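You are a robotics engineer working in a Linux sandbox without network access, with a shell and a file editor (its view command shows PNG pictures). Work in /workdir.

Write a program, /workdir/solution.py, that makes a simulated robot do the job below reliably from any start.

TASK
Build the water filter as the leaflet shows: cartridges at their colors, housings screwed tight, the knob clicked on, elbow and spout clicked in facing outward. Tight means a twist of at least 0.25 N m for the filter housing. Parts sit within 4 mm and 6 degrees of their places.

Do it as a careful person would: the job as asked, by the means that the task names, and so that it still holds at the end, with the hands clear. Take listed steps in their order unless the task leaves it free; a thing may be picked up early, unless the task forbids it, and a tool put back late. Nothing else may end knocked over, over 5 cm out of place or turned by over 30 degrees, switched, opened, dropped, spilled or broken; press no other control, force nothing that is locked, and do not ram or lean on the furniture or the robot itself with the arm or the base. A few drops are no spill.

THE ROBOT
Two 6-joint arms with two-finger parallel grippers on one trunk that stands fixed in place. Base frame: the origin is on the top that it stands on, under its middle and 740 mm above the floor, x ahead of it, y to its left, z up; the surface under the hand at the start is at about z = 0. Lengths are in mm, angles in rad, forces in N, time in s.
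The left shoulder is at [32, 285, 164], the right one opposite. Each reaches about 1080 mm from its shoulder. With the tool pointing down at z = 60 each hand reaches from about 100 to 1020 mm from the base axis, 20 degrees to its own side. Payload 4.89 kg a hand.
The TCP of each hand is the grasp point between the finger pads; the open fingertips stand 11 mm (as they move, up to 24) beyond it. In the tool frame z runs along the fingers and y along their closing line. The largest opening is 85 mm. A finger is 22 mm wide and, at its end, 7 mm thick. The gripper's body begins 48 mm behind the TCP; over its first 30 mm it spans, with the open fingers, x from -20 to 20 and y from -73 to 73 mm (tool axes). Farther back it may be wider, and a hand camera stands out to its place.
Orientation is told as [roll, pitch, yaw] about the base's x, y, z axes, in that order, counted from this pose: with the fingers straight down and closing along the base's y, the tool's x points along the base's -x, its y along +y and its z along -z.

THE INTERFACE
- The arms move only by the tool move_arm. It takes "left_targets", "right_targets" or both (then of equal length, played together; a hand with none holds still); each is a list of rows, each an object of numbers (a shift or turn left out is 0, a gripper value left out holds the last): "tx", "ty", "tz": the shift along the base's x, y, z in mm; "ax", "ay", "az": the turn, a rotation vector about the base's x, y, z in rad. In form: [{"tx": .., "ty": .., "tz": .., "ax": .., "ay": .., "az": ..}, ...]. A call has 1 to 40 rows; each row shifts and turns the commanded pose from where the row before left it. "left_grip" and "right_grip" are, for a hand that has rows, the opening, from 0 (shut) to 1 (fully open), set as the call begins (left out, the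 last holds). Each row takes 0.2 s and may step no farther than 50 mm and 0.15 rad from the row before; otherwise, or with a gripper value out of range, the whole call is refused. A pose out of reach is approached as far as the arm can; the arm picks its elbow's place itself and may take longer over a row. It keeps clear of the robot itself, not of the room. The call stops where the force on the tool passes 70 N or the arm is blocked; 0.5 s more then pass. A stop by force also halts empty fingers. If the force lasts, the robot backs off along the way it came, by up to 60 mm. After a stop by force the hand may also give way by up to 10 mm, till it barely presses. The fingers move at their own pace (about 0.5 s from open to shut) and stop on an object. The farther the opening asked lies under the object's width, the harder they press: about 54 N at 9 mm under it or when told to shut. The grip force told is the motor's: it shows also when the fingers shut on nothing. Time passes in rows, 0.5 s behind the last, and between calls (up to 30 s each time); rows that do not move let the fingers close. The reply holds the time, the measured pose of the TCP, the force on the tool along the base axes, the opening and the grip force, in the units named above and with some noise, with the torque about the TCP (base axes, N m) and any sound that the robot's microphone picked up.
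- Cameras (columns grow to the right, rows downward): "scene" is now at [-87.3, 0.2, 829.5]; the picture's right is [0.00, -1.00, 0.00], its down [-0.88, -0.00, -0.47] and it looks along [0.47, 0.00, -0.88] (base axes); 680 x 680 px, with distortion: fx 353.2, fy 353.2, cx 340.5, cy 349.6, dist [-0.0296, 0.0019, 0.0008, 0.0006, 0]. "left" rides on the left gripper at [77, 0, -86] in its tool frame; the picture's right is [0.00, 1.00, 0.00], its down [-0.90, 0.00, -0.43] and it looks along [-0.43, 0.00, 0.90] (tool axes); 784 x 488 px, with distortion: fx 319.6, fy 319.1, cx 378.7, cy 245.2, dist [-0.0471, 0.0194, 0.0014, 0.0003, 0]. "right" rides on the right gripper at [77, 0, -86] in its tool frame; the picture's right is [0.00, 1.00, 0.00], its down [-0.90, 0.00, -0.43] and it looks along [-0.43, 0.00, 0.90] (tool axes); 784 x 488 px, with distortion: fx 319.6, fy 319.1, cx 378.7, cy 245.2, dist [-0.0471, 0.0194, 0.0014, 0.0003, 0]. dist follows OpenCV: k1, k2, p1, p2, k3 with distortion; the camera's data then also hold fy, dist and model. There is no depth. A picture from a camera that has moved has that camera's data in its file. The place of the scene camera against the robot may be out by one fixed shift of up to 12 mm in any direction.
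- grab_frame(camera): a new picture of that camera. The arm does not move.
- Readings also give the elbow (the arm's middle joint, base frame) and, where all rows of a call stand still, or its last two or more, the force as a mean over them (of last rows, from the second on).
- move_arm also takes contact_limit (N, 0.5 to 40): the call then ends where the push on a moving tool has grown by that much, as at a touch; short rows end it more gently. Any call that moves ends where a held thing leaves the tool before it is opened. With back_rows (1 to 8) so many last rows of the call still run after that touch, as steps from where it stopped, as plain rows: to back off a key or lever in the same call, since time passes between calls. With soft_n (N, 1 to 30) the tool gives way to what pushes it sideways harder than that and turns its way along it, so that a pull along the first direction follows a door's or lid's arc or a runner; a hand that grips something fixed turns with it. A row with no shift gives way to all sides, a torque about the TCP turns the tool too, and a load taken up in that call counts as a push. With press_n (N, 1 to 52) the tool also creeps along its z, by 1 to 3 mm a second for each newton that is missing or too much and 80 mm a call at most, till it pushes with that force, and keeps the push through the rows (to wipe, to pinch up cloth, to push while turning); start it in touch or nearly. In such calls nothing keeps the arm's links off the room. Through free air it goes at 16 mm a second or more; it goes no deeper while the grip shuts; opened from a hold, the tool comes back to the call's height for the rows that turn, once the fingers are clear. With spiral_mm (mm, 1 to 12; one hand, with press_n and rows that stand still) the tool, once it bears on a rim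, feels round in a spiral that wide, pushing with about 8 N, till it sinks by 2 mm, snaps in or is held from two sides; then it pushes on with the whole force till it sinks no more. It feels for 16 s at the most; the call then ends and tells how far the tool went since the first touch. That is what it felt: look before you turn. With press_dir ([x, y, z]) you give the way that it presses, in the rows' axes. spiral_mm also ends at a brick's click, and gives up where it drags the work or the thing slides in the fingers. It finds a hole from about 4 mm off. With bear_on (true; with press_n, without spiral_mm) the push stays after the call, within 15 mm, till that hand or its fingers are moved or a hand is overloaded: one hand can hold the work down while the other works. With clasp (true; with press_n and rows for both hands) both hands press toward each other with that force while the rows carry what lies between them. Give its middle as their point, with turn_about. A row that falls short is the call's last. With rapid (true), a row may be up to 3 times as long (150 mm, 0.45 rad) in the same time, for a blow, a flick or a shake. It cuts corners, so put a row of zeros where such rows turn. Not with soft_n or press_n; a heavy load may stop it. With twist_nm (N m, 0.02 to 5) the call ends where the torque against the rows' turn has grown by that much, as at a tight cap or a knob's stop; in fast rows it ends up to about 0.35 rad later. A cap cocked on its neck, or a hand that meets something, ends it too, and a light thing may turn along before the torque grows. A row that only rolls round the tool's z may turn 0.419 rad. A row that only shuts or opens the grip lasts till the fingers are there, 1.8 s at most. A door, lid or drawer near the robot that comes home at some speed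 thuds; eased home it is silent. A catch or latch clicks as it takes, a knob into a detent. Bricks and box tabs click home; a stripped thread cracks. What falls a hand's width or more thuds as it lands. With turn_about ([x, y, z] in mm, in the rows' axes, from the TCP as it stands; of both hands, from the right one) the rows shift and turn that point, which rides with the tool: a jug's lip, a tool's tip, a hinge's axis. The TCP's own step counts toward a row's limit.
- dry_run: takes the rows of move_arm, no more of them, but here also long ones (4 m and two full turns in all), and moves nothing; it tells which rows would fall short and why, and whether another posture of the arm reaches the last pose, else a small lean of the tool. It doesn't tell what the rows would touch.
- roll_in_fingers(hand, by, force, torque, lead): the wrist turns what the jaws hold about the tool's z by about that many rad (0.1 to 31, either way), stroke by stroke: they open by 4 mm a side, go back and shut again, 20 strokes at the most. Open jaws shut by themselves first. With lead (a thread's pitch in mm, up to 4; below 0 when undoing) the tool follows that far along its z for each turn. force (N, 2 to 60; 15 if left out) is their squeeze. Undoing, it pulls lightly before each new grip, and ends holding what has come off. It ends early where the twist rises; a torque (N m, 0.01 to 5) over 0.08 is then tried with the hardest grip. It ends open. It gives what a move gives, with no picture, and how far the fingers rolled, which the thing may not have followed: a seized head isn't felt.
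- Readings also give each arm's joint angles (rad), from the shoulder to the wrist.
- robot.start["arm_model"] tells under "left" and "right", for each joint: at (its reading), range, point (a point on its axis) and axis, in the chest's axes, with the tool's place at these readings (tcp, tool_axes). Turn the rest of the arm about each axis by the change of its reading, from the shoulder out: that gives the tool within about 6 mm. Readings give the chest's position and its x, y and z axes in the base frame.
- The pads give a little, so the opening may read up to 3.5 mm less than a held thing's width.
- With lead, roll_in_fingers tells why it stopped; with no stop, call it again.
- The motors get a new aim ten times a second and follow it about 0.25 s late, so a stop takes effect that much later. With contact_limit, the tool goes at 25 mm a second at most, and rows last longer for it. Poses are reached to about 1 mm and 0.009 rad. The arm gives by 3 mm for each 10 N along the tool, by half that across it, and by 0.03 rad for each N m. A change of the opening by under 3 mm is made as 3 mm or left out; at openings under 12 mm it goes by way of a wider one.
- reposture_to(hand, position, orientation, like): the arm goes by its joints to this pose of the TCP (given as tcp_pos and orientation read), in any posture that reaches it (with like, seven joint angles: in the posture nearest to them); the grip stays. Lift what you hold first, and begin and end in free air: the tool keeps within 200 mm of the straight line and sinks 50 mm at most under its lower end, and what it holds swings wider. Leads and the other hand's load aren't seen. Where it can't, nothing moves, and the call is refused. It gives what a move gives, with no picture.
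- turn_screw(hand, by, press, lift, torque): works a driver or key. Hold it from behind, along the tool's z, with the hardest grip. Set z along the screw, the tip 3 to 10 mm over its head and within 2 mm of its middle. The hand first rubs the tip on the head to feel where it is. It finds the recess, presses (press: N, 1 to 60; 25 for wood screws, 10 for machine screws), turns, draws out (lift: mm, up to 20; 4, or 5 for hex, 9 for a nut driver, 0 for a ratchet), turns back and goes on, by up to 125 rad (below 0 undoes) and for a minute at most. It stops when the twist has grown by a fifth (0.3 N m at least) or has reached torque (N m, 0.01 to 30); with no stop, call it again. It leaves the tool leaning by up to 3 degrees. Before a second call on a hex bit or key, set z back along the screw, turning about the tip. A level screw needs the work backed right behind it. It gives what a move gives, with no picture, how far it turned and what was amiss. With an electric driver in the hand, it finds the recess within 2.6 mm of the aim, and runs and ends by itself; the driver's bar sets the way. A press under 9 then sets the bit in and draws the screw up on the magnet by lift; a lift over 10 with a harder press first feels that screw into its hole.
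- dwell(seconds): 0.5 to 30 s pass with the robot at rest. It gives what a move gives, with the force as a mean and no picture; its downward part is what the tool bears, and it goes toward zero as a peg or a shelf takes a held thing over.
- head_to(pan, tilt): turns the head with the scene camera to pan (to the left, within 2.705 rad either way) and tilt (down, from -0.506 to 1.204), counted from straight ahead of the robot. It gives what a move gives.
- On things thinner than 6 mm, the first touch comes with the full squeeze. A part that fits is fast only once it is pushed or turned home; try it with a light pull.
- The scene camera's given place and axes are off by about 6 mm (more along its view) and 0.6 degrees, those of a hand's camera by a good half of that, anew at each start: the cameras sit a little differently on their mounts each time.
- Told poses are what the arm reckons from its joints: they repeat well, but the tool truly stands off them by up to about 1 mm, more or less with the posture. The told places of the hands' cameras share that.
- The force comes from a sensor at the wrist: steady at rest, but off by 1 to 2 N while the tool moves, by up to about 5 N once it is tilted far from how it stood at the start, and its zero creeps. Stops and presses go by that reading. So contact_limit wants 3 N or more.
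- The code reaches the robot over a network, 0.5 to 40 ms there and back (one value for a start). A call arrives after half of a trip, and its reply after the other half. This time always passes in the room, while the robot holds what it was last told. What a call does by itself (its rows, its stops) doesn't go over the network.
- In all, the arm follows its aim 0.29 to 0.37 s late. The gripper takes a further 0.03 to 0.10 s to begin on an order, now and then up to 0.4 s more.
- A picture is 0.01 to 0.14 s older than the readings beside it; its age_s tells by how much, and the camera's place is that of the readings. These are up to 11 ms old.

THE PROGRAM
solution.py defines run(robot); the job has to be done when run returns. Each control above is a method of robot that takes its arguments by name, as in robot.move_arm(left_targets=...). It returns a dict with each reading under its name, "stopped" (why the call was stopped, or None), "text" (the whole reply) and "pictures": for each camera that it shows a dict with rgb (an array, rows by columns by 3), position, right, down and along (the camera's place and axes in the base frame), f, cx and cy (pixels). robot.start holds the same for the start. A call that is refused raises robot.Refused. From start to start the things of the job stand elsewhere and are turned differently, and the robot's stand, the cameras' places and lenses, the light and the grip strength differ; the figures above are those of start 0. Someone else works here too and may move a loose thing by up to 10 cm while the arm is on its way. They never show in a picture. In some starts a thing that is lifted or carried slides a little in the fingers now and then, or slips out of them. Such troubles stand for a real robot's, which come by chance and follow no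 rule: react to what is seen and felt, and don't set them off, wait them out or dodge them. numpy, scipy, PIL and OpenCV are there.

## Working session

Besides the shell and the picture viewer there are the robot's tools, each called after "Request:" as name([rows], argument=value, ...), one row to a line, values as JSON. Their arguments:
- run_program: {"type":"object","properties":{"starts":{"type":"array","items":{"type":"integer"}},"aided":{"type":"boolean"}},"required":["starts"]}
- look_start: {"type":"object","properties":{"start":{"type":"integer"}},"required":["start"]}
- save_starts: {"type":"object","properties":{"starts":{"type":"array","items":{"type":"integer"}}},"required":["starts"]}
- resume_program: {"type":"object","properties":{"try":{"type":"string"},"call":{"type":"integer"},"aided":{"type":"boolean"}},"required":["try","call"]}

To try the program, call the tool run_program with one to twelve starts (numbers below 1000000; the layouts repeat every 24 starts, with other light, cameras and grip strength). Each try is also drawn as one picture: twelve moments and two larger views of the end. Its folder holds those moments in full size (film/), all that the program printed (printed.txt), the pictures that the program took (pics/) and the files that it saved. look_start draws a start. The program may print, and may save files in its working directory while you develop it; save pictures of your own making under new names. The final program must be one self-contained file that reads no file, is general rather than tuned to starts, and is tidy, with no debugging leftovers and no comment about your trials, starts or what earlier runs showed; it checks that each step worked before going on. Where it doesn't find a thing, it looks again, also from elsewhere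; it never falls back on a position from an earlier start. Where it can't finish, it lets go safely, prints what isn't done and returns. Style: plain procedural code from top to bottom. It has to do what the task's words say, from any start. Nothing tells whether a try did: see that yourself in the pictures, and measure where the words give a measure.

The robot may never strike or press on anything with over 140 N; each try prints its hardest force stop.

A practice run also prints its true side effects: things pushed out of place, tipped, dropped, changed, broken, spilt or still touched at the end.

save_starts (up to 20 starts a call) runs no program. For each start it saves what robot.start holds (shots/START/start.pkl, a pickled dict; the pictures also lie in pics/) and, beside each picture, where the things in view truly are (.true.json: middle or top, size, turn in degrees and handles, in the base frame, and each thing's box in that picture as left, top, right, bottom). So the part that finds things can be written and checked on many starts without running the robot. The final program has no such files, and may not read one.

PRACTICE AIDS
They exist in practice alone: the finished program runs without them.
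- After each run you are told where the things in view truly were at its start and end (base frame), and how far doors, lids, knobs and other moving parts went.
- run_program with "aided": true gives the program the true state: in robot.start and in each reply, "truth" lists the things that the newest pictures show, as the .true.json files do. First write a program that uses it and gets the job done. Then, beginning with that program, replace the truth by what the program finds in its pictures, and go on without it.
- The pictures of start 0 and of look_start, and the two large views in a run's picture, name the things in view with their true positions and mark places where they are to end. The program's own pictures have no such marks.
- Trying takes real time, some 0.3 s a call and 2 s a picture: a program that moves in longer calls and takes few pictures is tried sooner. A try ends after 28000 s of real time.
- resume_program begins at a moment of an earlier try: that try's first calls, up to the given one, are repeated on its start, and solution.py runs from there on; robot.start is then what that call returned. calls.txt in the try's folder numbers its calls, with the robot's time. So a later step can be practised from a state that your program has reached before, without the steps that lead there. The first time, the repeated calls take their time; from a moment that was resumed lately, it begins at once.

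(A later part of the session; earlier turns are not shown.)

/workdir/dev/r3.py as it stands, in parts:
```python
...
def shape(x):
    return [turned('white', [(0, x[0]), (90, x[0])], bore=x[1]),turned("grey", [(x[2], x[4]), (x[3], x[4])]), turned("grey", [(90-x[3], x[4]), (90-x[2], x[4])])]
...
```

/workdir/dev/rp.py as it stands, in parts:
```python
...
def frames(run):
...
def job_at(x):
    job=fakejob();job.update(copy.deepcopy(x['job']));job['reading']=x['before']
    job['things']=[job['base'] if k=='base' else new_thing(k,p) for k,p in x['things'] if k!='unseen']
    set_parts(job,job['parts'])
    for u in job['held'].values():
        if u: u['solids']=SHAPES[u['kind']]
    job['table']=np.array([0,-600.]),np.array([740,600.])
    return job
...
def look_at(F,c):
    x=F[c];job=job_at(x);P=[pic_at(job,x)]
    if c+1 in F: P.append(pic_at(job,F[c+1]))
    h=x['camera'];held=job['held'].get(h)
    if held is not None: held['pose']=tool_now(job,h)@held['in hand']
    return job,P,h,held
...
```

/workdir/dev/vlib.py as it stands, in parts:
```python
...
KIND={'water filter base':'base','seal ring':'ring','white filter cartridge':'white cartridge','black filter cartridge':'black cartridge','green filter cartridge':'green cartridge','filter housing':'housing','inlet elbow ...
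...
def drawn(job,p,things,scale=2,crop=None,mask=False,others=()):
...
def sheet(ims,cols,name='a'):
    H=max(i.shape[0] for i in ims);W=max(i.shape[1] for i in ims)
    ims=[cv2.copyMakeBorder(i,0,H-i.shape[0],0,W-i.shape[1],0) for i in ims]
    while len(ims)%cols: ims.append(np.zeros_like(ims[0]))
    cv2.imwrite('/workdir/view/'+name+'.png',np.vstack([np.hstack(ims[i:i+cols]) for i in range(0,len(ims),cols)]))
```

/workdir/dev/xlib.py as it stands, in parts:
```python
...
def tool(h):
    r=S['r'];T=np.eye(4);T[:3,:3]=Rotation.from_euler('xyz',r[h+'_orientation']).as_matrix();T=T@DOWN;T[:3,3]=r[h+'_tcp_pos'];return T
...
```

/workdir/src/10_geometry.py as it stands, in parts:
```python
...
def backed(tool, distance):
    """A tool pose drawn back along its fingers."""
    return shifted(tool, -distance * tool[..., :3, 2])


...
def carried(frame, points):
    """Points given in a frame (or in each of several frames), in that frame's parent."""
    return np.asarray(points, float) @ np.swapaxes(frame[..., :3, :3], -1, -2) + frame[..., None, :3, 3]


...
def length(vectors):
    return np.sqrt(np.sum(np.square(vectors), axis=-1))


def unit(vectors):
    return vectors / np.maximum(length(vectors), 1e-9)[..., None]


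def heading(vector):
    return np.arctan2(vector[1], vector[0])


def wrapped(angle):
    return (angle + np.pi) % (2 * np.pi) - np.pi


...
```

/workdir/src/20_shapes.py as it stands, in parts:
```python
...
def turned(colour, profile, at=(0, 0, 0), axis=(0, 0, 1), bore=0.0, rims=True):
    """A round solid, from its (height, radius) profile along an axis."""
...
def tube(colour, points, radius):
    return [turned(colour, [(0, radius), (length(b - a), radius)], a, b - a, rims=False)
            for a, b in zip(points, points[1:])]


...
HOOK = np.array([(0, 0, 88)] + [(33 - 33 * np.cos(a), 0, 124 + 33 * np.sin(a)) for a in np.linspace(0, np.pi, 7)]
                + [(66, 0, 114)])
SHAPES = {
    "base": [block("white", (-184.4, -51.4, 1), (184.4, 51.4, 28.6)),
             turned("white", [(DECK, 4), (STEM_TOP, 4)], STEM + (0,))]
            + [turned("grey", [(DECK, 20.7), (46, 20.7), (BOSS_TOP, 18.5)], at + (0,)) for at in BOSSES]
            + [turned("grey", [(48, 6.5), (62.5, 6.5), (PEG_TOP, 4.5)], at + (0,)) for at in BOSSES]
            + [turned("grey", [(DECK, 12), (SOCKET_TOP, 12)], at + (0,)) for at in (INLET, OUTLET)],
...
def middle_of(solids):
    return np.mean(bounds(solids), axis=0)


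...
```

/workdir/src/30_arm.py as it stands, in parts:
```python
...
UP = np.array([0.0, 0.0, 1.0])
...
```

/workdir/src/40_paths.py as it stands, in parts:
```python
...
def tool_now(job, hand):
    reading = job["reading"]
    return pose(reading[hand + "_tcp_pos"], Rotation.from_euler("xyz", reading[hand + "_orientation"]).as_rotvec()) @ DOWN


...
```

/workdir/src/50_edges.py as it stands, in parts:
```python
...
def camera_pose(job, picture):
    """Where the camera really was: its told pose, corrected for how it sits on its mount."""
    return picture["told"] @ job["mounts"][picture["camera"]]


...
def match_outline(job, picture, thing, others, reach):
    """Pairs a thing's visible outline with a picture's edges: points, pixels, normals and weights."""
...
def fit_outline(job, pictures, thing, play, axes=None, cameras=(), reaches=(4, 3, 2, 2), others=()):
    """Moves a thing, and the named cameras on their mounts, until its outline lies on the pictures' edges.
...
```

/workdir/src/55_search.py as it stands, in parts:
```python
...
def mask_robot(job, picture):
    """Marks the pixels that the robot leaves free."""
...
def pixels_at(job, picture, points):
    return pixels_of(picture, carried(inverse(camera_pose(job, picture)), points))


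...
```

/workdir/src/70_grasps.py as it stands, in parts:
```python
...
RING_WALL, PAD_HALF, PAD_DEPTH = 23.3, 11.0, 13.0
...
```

View /workdir/view/a.png

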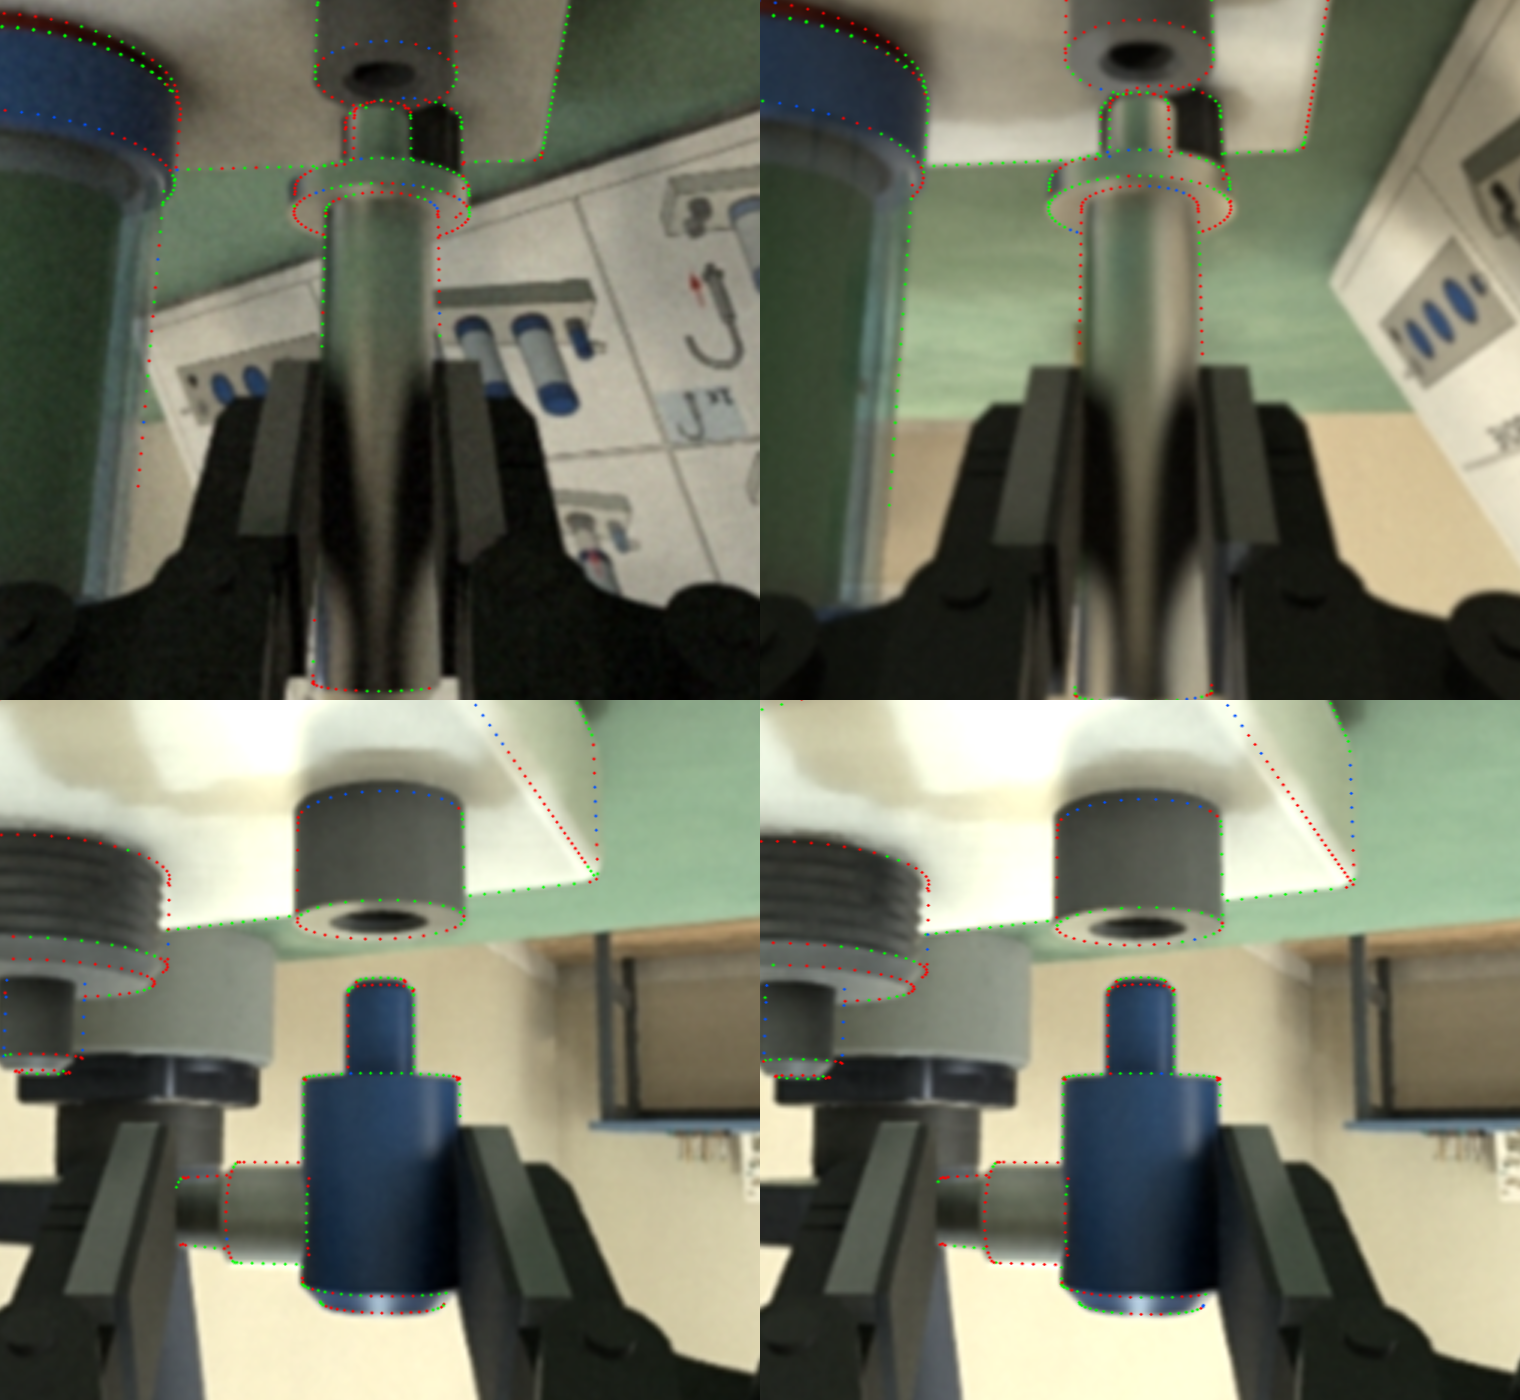

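```bash
cd /workdir; cat > dev/t2.py <<'E'
exec(open('/workdir/dev/rp.py').read())
NAME={v:k for k,v in KIND.items()}
def terr(x,kind,P):
    c=carried(P,middle_of(SHAPES[kind]))[0];T=[t for t in x['truth'] if t['name']==NAME[kind]]
    if not T: return None
    t=min(T,key=lambda t:length(np.array(t['centre'])-c));return c-t['centre'],t
for run in sys.argv[2:]:
  F=frames(run);last=None
  for c,x in F.items():
    h=x['camera'];held=x['job']['held'].get(h)
    if held is None:
        last=None;continue
    if not any(k in held['kind'] for k in sys.argv[1].split(',')): continue
    n=0 if last is None else last+1;last=n
    if n>int(os.environ.get('N',1)): continue
    job=job_at(x);tool=tool_now(job,h);P=tool@held['in hand'];v=unit((P[:3,3]-x['pic']['position'])*(1,1,0));A=np.array([v,np.cross(UP,v),UP])
    e=terr(x,held['kind'],P);b=terr(x,'base',job['base']['pose'])
    if e is None or b is None: continue
    print(run,c,n,held['kind'][:7],'lean %.0f'%np.degrees(np.arccos(-tool[2,2])),'part',A@e[0],'tilt',e[1]['tilt'],'%.1f'%np.degrees(np.arccos(min(1,abs(P[2,2])))),'base',(A@b[0])[:2],'%.1f'%np.degrees(wrapped(heading(job['base']['pose'][:3,0])-D(b[1]['yaw']))))
E
python3 dev/t2.py elbow,spout 039_start0 039_start4 039_start7 039_start2 036
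```

```text
039_start0 76 0 spout lean 14 part [-0.18 -0.38  0.27] tilt 94 85.4 base [-0.06  0.2 ] -0.4
039_start0 77 1 spout lean 14 part [-0.18 -0.38  1.27] tilt 94 85.4 base [-0.07  0.2 ] -0.4
039_start0 93 0 elbow lean 57 part [-1.14 -0.83  0.59] tilt 1 0.3 base [0.82 0.19] -0.6
039_start0 96 1 elbow lean 57 part [-0.41  0.43 -1.29] tilt 1 0.1 base [1.62 0.97] -0.4
039_start0 654 0 spout lean 57 part [ 1.07 -0.46  0.88] tilt 0 0.6 base [-0.13 -0.42] -0.2
039_start0 659 1 spout lean 58 part [ 4.26 -1.03 -1.62] tilt 1 0.2 base [0.87 0.04] -0.2
039_start4 47 0 spout lean 5 part [1.15 0.11 0.37] tilt 95 85.1 base [ 0.85 -0.29] 0.2
039_start4 61 0 elbow lean 46 part [ 0.04 -0.15  0.9 ] tilt 0 0.3 base [-0.91  0.14] 0.2
039_start4 66 1 elbow lean 46 part [-0.77  0.2  -0.58] tilt 0 0.3 base [-0.95  0.74] 0.2
039_start4 576 0 spout lean 46 part [ 0.43 -0.43  1.21] tilt 0 0.3 base [-0.83 -0.09] 0.0
039_start4 579 1 spout lean 46 part [ 2.94  0.47 -2.36] tilt 0 0.0 base [-0.44  0.2 ] 0.1
039_start4 659 0 spout lean 46 part [ 0.26 -0.    0.31] tilt 1 0.1 base [-0.74  0.15] 0.1
039_start4 664 1 spout lean 44 part [ 1.36  0.94 -2.64] tilt 2 0.1 base [-0.41  0.57] -0.2
039_start4 761 0 spout lean 46 part [ 0.99 -0.03  1.24] tilt 0 0.3 base [-0.56  0.39] 0.1
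039_start4 766 1 spout lean 46 part [ 4.01  1.96 -2.6 ] tilt 1 0.3 base [-0.25  0.6 ] -0.2
039_start7 44 0 elbow lean 69 part [ 0.12 -0.03  0.86] tilt 1 0.1 base [-0.76  0.72] 0.0
039_start7 45 1 elbow lean 69 part [ 0.12 -0.03  0.86] tilt 1 0.1 base [-0.76  0.72] 0.0
039_start7 49 0 elbow lean 69 part [-1.14  0.38 -0.06] tilt 4 0.2 base [-0.51  1.32] 0.2
039_start7 50 1 elbow lean 69 part [-1.14  0.38 -0.06] tilt 4 0.2 base [-0.51  1.32] 0.2
039_start7 55 0 elbow lean 69 part [-0.26  1.75  0.32] tilt 4 0.1 base [-0.4   1.33] 0.3
039_start7 56 1 elbow lean 69 part [-0.99  0.54  0.32] tilt 3 0.1 base [-0.39  1.33] 0.3
039_start7 640 0 spout lean 46 part [ 1.52 -0.37  1.06] tilt 1 0.1 base [1.11 0.1 ] -0.5
039_start7 642 1 spout lean 46 part [ 4.65 -0.42 -2.41] tilt 1 0.1 base [0.02 0.02] -0.2
039_start7 727 0 spout lean 46 part [ 0.17 -0.05 -0.77] tilt 0 0.2 base [ 0.61 -1.09] -0.5
039_start7 732 1 spout lean 46 part [ 0.63  0.41 -0.62] tilt 0 0.3 base [-0.09  0.65] -0.4
039_start2 44 0 elbow lean 2 part [-0.68 -0.24  0.94] tilt 90 90.0 base [-0.73 -0.17] 0.1
039_start2 58 0 elbow lean 34 part [-1.27  0.23  1.19] tilt 0 0.1 base [-0.37 -0.21] -0.3
039_start2 61 1 elbow lean 34 part [-1.63 -0.44 -0.57] tilt 0 0.1 base [-1.21 -0.45] 0.4
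039_start2 631 0 spout lean 69 part [ 0.92 -0.34 -0.85] tilt 0 0.2 base [-0.2  -0.11] 0.4
039_start2 636 1 spout lean 69 part [ 5.02 -0.66 -1.  ] tilt 1 0.5 base [ 0.63 -0.33] 0.2
036 45 0 elbow lean 46 part [ 1.36 -0.55  0.75] tilt 1 0.1 base [2.27 0.85] -0.1
036 49 0 elbow lean 46 part [ 2.18  0.61 -0.39] tilt 1 0.1 base [1.98 1.65] 0.1
036 55 0 elbow lean 46 part [2.67 0.67 0.09] tilt 1 0.2 base [0.99 1.57] -0.0
036 63 0 elbow lean 46 part [ 2.76  0.88 -0.06] tilt 1 0.5 base [0.69 1.49] -0.0
036 69 0 elbow lean 46 part [ 2.04  1.16 -0.56] tilt 1 0.5 base [0.73 1.57] -0.0
036 73 0 elbow lean 46 part [ 1.89  0.79 -0.34] tilt 1 0.1 base [0.68 1.55] -0.1
036 78 0 elbow lean 46 part [ 2.78  1.3  -0.3 ] tilt 1 0.1 base [0.83 1.19] -0.0
036 81 0 elbow lean 46 part [ 2.51  1.6  -0.37] tilt 1 0.2 base [0.86 1.55] -0.1
036 86 0 elbow lean 46 part [ 2.5   1.68 -0.21] tilt 1 0.2 base [0.8  1.61] -0.1
036 89 0 elbow lean 46 part [ 2.53  0.8  -0.27] tilt 1 0.2 base [0.93 1.47] -0.1
036 97 0 elbow lean 47 part [ 2.69  0.74 -0.12] tilt 1 0.3 base [0.74 1.6 ] -0.1
036 103 0 elbow lean 46 part [ 0.5   1.73 -2.89] tilt 2 0.2 base [0.74 1.41] -0.1
036 109 0 elbow lean 46 part [ 0.18  1.74 -2.87] tilt 2 0.2 base [0.57 1.64] -0.1
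036 115 0 elbow lean 46 part [ 0.19  1.04 -3.27] tilt 2 0.3 base [0.61 1.55] -0.1
036 123 0 elbow lean 46 part [ 0.76  0.58 -3.13] tilt 2 0.3 base [0.66 1.28] -0.1
036 129 0 elbow lean 46 part [ 0.3   1.04 -2.19] tilt 2 0.3 base [0.65 1.44] -0.0
036 135 0 elbow lean 46 part [ 0.71  1.14 -2.94] tilt 2 0.3 base [0.97 1.48] -0.1
036 142 0 elbow lean 46 part [ 0.88  1.22 -2.03] tilt 2 0.3 base [0.97 1.53] -0.0
036 145 0 elbow lean 46 part [ 0.88  0.92 -2.76] tilt 2 0.3 base [0.66 1.45] -0.1
036 153 0 elbow lean 47 part [ 0.11  1.5  -2.4 ] tilt 2 0.2 base [0.79 1.48] -0.0
036 156 0 elbow lean 47 part [ 0.36  1.6  -3.03] tilt 2 0.2 base [0.78 1.43] -0.1
036 163 0 elbow lean 47 part [ 0.08  1.36 -2.13] tilt 2 0.3 base [0.67 1.45] -0.0
036 166 0 elbow lean 47 part [ 0.45  1.34 -2.41] tilt 2 0.3 base [0.62 1.54] -0.1
```

```bash
cd /workdir; cat > dev/r5.py <<'E'
exec(open('/workdir/dev/rp.py').read())
RUNS=['036','039_start0','039_start4','039_start7','039_start2']
def first_held(kind):
    C=[]
    for run in RUNS:
        F=frames(run);last=False
        for c,x in F.items():
            h=x['camera']
            if h=='scene': continue
            held=x['job']['held'].get(h)
            if held is not None and not last and kind in held['kind']:
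                job,P,h,held=look_at(F,c);p=P[0];tool=tool_now(job,h)
                p=dict(p, robot=p["robot"][length(p["robot"][:, :3] - tool[:3, 3]) < 100]);mask_robot(job,p)
                C.append(dict(job=job,p=p,u=held,O=[],axes=backed(tool,-PAD_DEPTH),name=(run,c)))
            last=held is not None
    return C
def sc(C,S,play,reaches=(4,2)):
    T=[]
    for c in C:
        u=dict(c['u'],solids=S(c) if callable(S) else S);fit_outline(c['job'],[c['p']],u,play,c['axes'],reaches=reaches,others=c['O']);c['fit']=u
        P,q,n,w=match_outline(c['job'],c['p'],u,c['O'],2);r=((pixels_at(c['job'],c['p'],carried(u['pose'],P))-q)*n).sum(1)
        T.append(((w*np.exp(-r**2/2/.6**2)).sum(),len(r)))
    T=np.array(T);sc.T=T;return T[:,0].sum()/T[:,1].sum()
def descend(C,shape,x,play,steps=(.4,.2,.1),**k):
    x=np.array(x,float);b=sc(C,shape(x),play,**k);print(b,flush=True)
    for step in steps:
        for i in range(len(x)):
            for sg in 1,-1:
                while True:
                    y=x.copy();y[i]+=sg*step;c=sc(C,shape(y),play,**k)
                    if c>b+2e-4: x,b=y,c
                    else: break
        print(x,b,flush=True)
    return x
def report(C,S,play):
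    sc(C,S,play,(6,4,3,2,2))
    for c,t in zip(C,sc.T):
        m=carried(c['u']['pose'],middle_of(S));d=(carried(c['fit']['pose'],middle_of(S))-m)[0];v=unit(m[0]-camera_pose(c['job'],c['p'])[:3,3]);print(c['name'],'%.2f %d'%(t[0]/t[1],t[1]),'view %.1f'%(d@v),'tool',d@c['axes'][:3,:3],'part',d@c['u']['pose'][:3,:3])
E
cat > dev/r6.py <<'E'
exec(open('/workdir/dev/r5.py').read())
C=first_held('spout');FREE=np.array([3,3,3,.01,.005,.01])
report(C,SHAPES['spout'],FREE)
sheet([drawn(c['job'],c['p'],[c['fit']],2,(500,900)) for c in C[:4]],4)
E
OMP_NUM_THREADS=1 python3 dev/r6.py
```

```text
('039_start0', 76) 0.40 232 view 3.1 tool [-1.36  0.34  3.33] part [ 0.08 -3.53  0.77]
('039_start0', 654) 0.59 214 view 0.0 tool [ 1.   -0.37  1.25] part [-0.41 -0.48 -1.52]
('039_start4', 47) 0.36 321 view 0.3 tool [ 0.16 -0.52  0.71] part [-0.57 -0.67 -0.16]
('039_start4', 576) 0.38 202 view -0.1 tool [1.13 0.49 0.97] part [ 0.49  0.05 -1.49]
('039_start4', 659) 0.41 205 view 0.5 tool [0.8  1.53 1.2 ] part [ 1.5  -0.41 -1.41]
('039_start4', 761) 0.32 209 view -2.8 tool [ 2.98  2.09 -1.45] part [ 2.32  2.96 -1.13]
('039_start7', 640) 0.24 210 view 2.8 tool [-2.29 -1.07  2.12] part [-1.3  -3.03  0.16]
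('039_start7', 727) 0.47 196 view 0.8 tool [-0.15  0.14  1.03] part [ 0.07 -0.85 -0.61]
('039_start2', 631) 0.43 261 view 2.0 tool [-0.34  0.16  2.61] part [-0.03 -2.56 -0.63]
```

View /workdir/view/a.png

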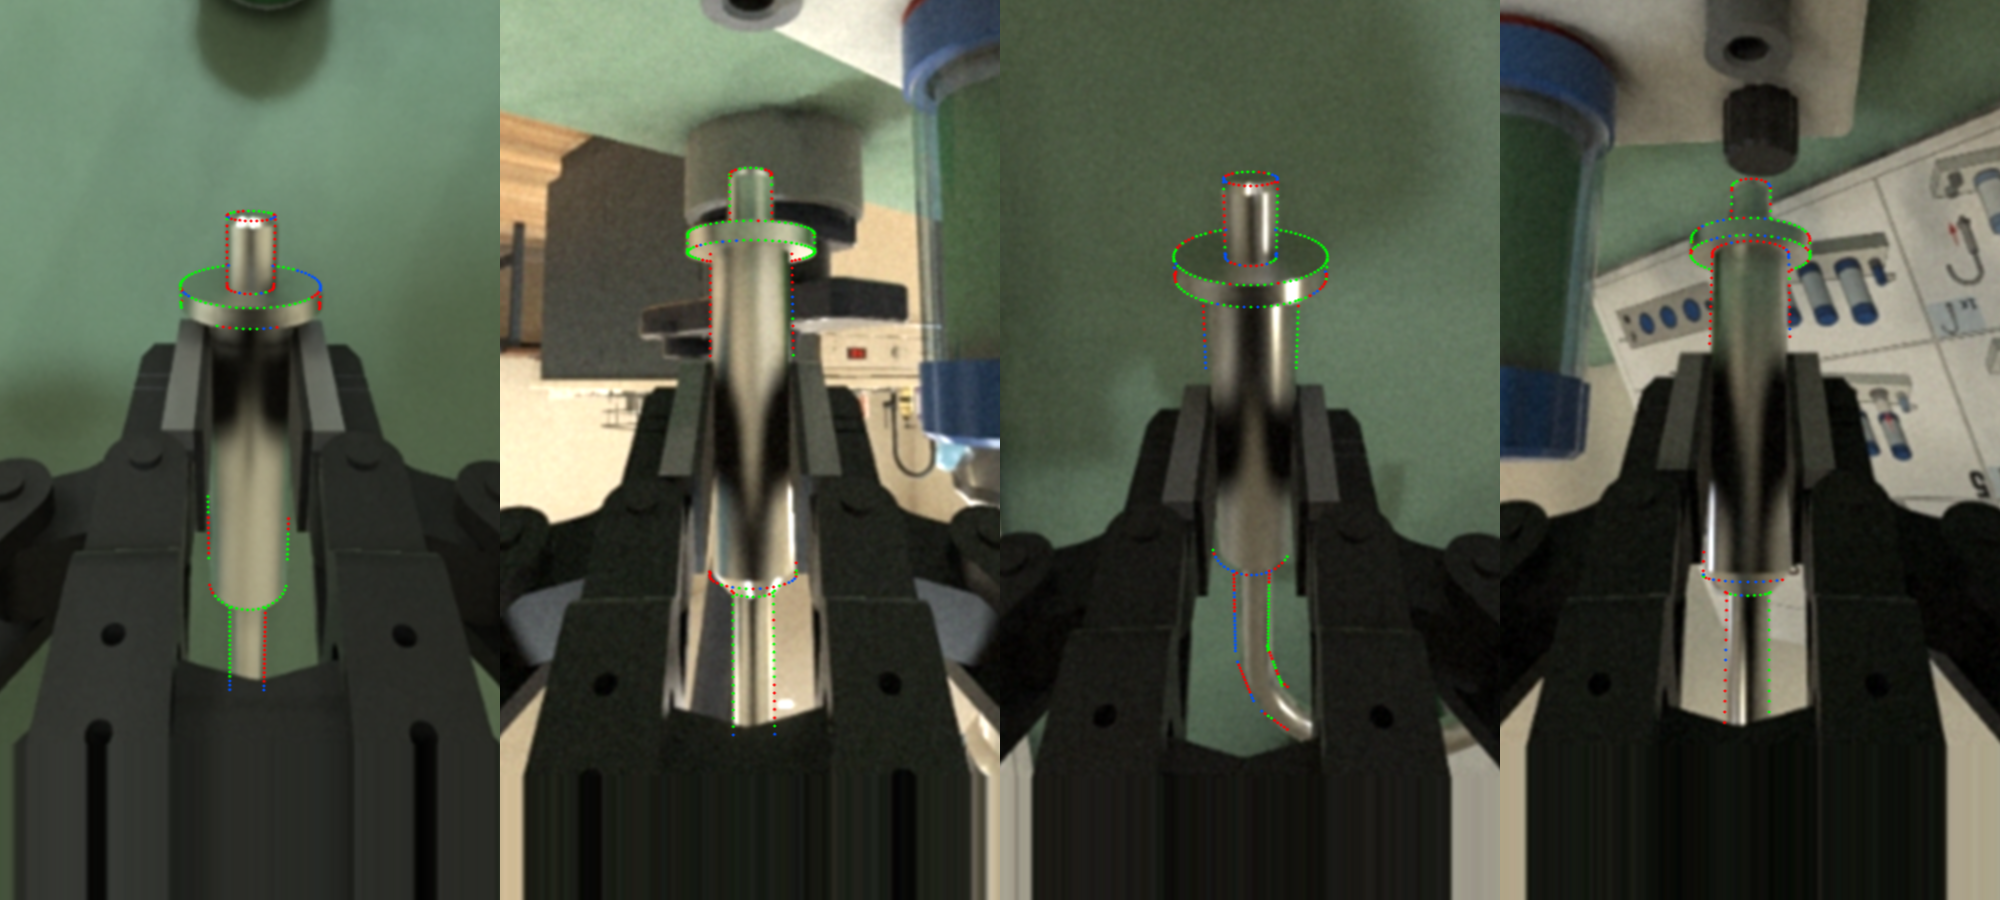

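```bash
cd /workdir; cat > dev/r6.py <<'E'
exec(open('/workdir/dev/r5.py').read())
C=first_held('spout');FREE=np.array([3,3,3,.01,.005,.01]);TIGHT=np.array([.5,2,.5,.02,.003,.02])
def shape(x):
    return [turned("metal", [(0, x[0]),(x[8],x[1]), (x[2] + 0.5, x[1])]),
              turned("metal", [(x[2], 14), (x[3], 14)]),
              turned("metal", [(x[3]-.5, x[4]), (x[5], x[4]), (x[6], x[7]+.3)])] + tube("metal", HOOK, x[7])
x=descend(C,shape,[3.6,4.5,14,18,8.4,86,89,4.0,1],TIGHT,steps=(.4,.2,.1),reaches=(4,3,2))
report(C,shape(x),FREE)
sheet([drawn(c['job'],c['p'],[c['fit']],2,(500,700)) for c in C[:8]],4)
E
OMP_NUM_THREADS=1 python3 dev/r6.py
```

```text
0.42197892754036204
[ 3.2  4.9 14.  18.   8.4 84.  89.4  2.8  1.4] 0.49339097374085283
[ 3.4  4.9 13.8 17.6  8.4 83.8 89.4  2.8  1.4] 0.5092058136166894
[ 3.4  4.9 13.6 17.7  8.5 84.  89.5  2.8  1.3] 0.5259710176118614
('039_start0', 76) 0.55 260 view 0.3 tool [-0.08  0.5   0.19] part [ 0.48 -0.24  0.05]
('039_start0', 654) 0.71 220 view -0.7 tool [ 1.07 -0.35  0.18] part [-0.32  0.45 -1.  ]
('039_start4', 47) 0.44 343 view -0.6 tool [ 0.66  0.37 -0.31] part [ 0.39  0.28 -0.66]
('039_start4', 576) 0.49 210 view -0.7 tool [ 0.87 -0.2   0.01] part [-0.16  0.61 -0.63]
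('039_start4', 659) 0.52 211 view -0.4 tool [ 0.56  0.58 -0.1 ] part [ 0.61  0.41 -0.33]
('039_start4', 761) 0.50 217 view -0.2 tool [1.4  0.93 0.96] part [ 0.95  0.22 -1.67]
('039_start7', 640) 0.53 221 view -0.3 tool [ 1.57 -0.05  1.44] part [-0.05  0.07 -2.13]
('039_start7', 727) 0.59 213 view 0.1 tool [0.22 1.03 0.12] part [ 1.03 -0.01 -0.24]
('039_start2', 631) 0.51 278 view -0.6 tool [ 0.4   0.49 -0.63] part [ 0.54  0.69 -0.15]
```

```bash
cd /workdir; cat > dev/r7.py <<'E'
exec(open('/workdir/dev/r5.py').read())
C=first_held('elbow');FREE=np.array([3,3,3,.05,.005,.05]);TIGHT=np.array([.5,2,.5,.03,.003,.03])
report(C,SHAPES['elbow'],FREE)
def shape(x):
    return [turned("blue", [(0, x[0]), (x[1], x[2]), (x[3] + 0.5, x[2])]),
              turned("blue", [(x[3], x[4]), (x[5], x[4]), (45, x[6])]),
              turned("white", [(9.5, x[7]), (x[8], x[7])], (0, 0, x[12]), (1, 0, 0)),
              turned("white", [(x[8]-.4, x[9]), (x[11], x[10])], (0, 0, x[12]), (1, 0, 0))]
x=descend(C,shape,[3.5,1.2,4.7,14,11,42.5,8.5,7.1,20.6,5.3,4.8,28.8,33],TIGHT,steps=(.4,.2,.1),reaches=(4,3,2))
report(C,shape(x),FREE)
sheet([drawn(c['job'],c['p'],[c['fit']],3,(500,600)) for c in C[:8]],4,'b')
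E
OMP_NUM_THREADS=1 python3 dev/r7.py
```

```text
('036', 45) 0.59 202 view 0.8 tool [0.49 1.35 1.4 ] part [-1.19  0.92 -1.32]
('039_start0', 93) 0.58 184 view 1.2 tool [0.58 1.52 1.74] part [-1.26  1.43 -1.43]
('039_start4', 61) 0.64 189 view -0.2 tool [0.95 0.83 0.49] part [-0.87 -0.14 -1.02]
('039_start7', 44) 0.54 153 view 1.7 tool [-1.22 -1.23  1.25] part [-1.06  0.95 -1.59]
('039_start2', 44) 0.60 148 view 2.6 tool [-0.91  0.17  2.62] part [1.49 2.34 0.17]
('039_start2', 58) 0.63 195 view 1.4 tool [0.19 0.47 1.78] part [-0.3   0.92 -1.58]
0.5820479854114722
[ 3.5  0.8  4.7 14.  10.6 42.1  7.7  7.1 21.   5.7  4.8 29.2 33. ] 0.6903783399371523
[ 3.3  1.   4.9 14.  10.8 42.1  7.9  7.1 21.   5.7  4.8 29.6 33.2] 0.7606698808207656
[ 3.6  1.1  4.9 14.  10.8 42.   8.   7.  21.   5.7  4.8 29.6 33.2] 0.765949328978736
('036', 45) 0.79 186 view 0.2 tool [0.82 1.29 0.81] part [-1.26  0.27 -1.15]
('039_start0', 93) 0.72 171 view 0.7 tool [0.82 1.46 1.33] part [-1.3   0.95 -1.41]
('039_start4', 61) 0.78 177 view -0.6 tool [1.27 0.81 0.19] part [-0.95 -0.57 -1.04]
('039_start7', 44) 0.73 143 view 0.2 tool [-0.29 -1.15  0.06] part [-1.13  0.18 -0.3 ]
('039_start2', 44) 0.78 146 view 0.5 tool [0.38 0.04 1.03] part [-0.14  1.08  0.04]
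('039_start2', 58) 0.80 177 view 0.7 tool [0.65 0.36 1.32] part [-0.31  0.28 -1.46]
```

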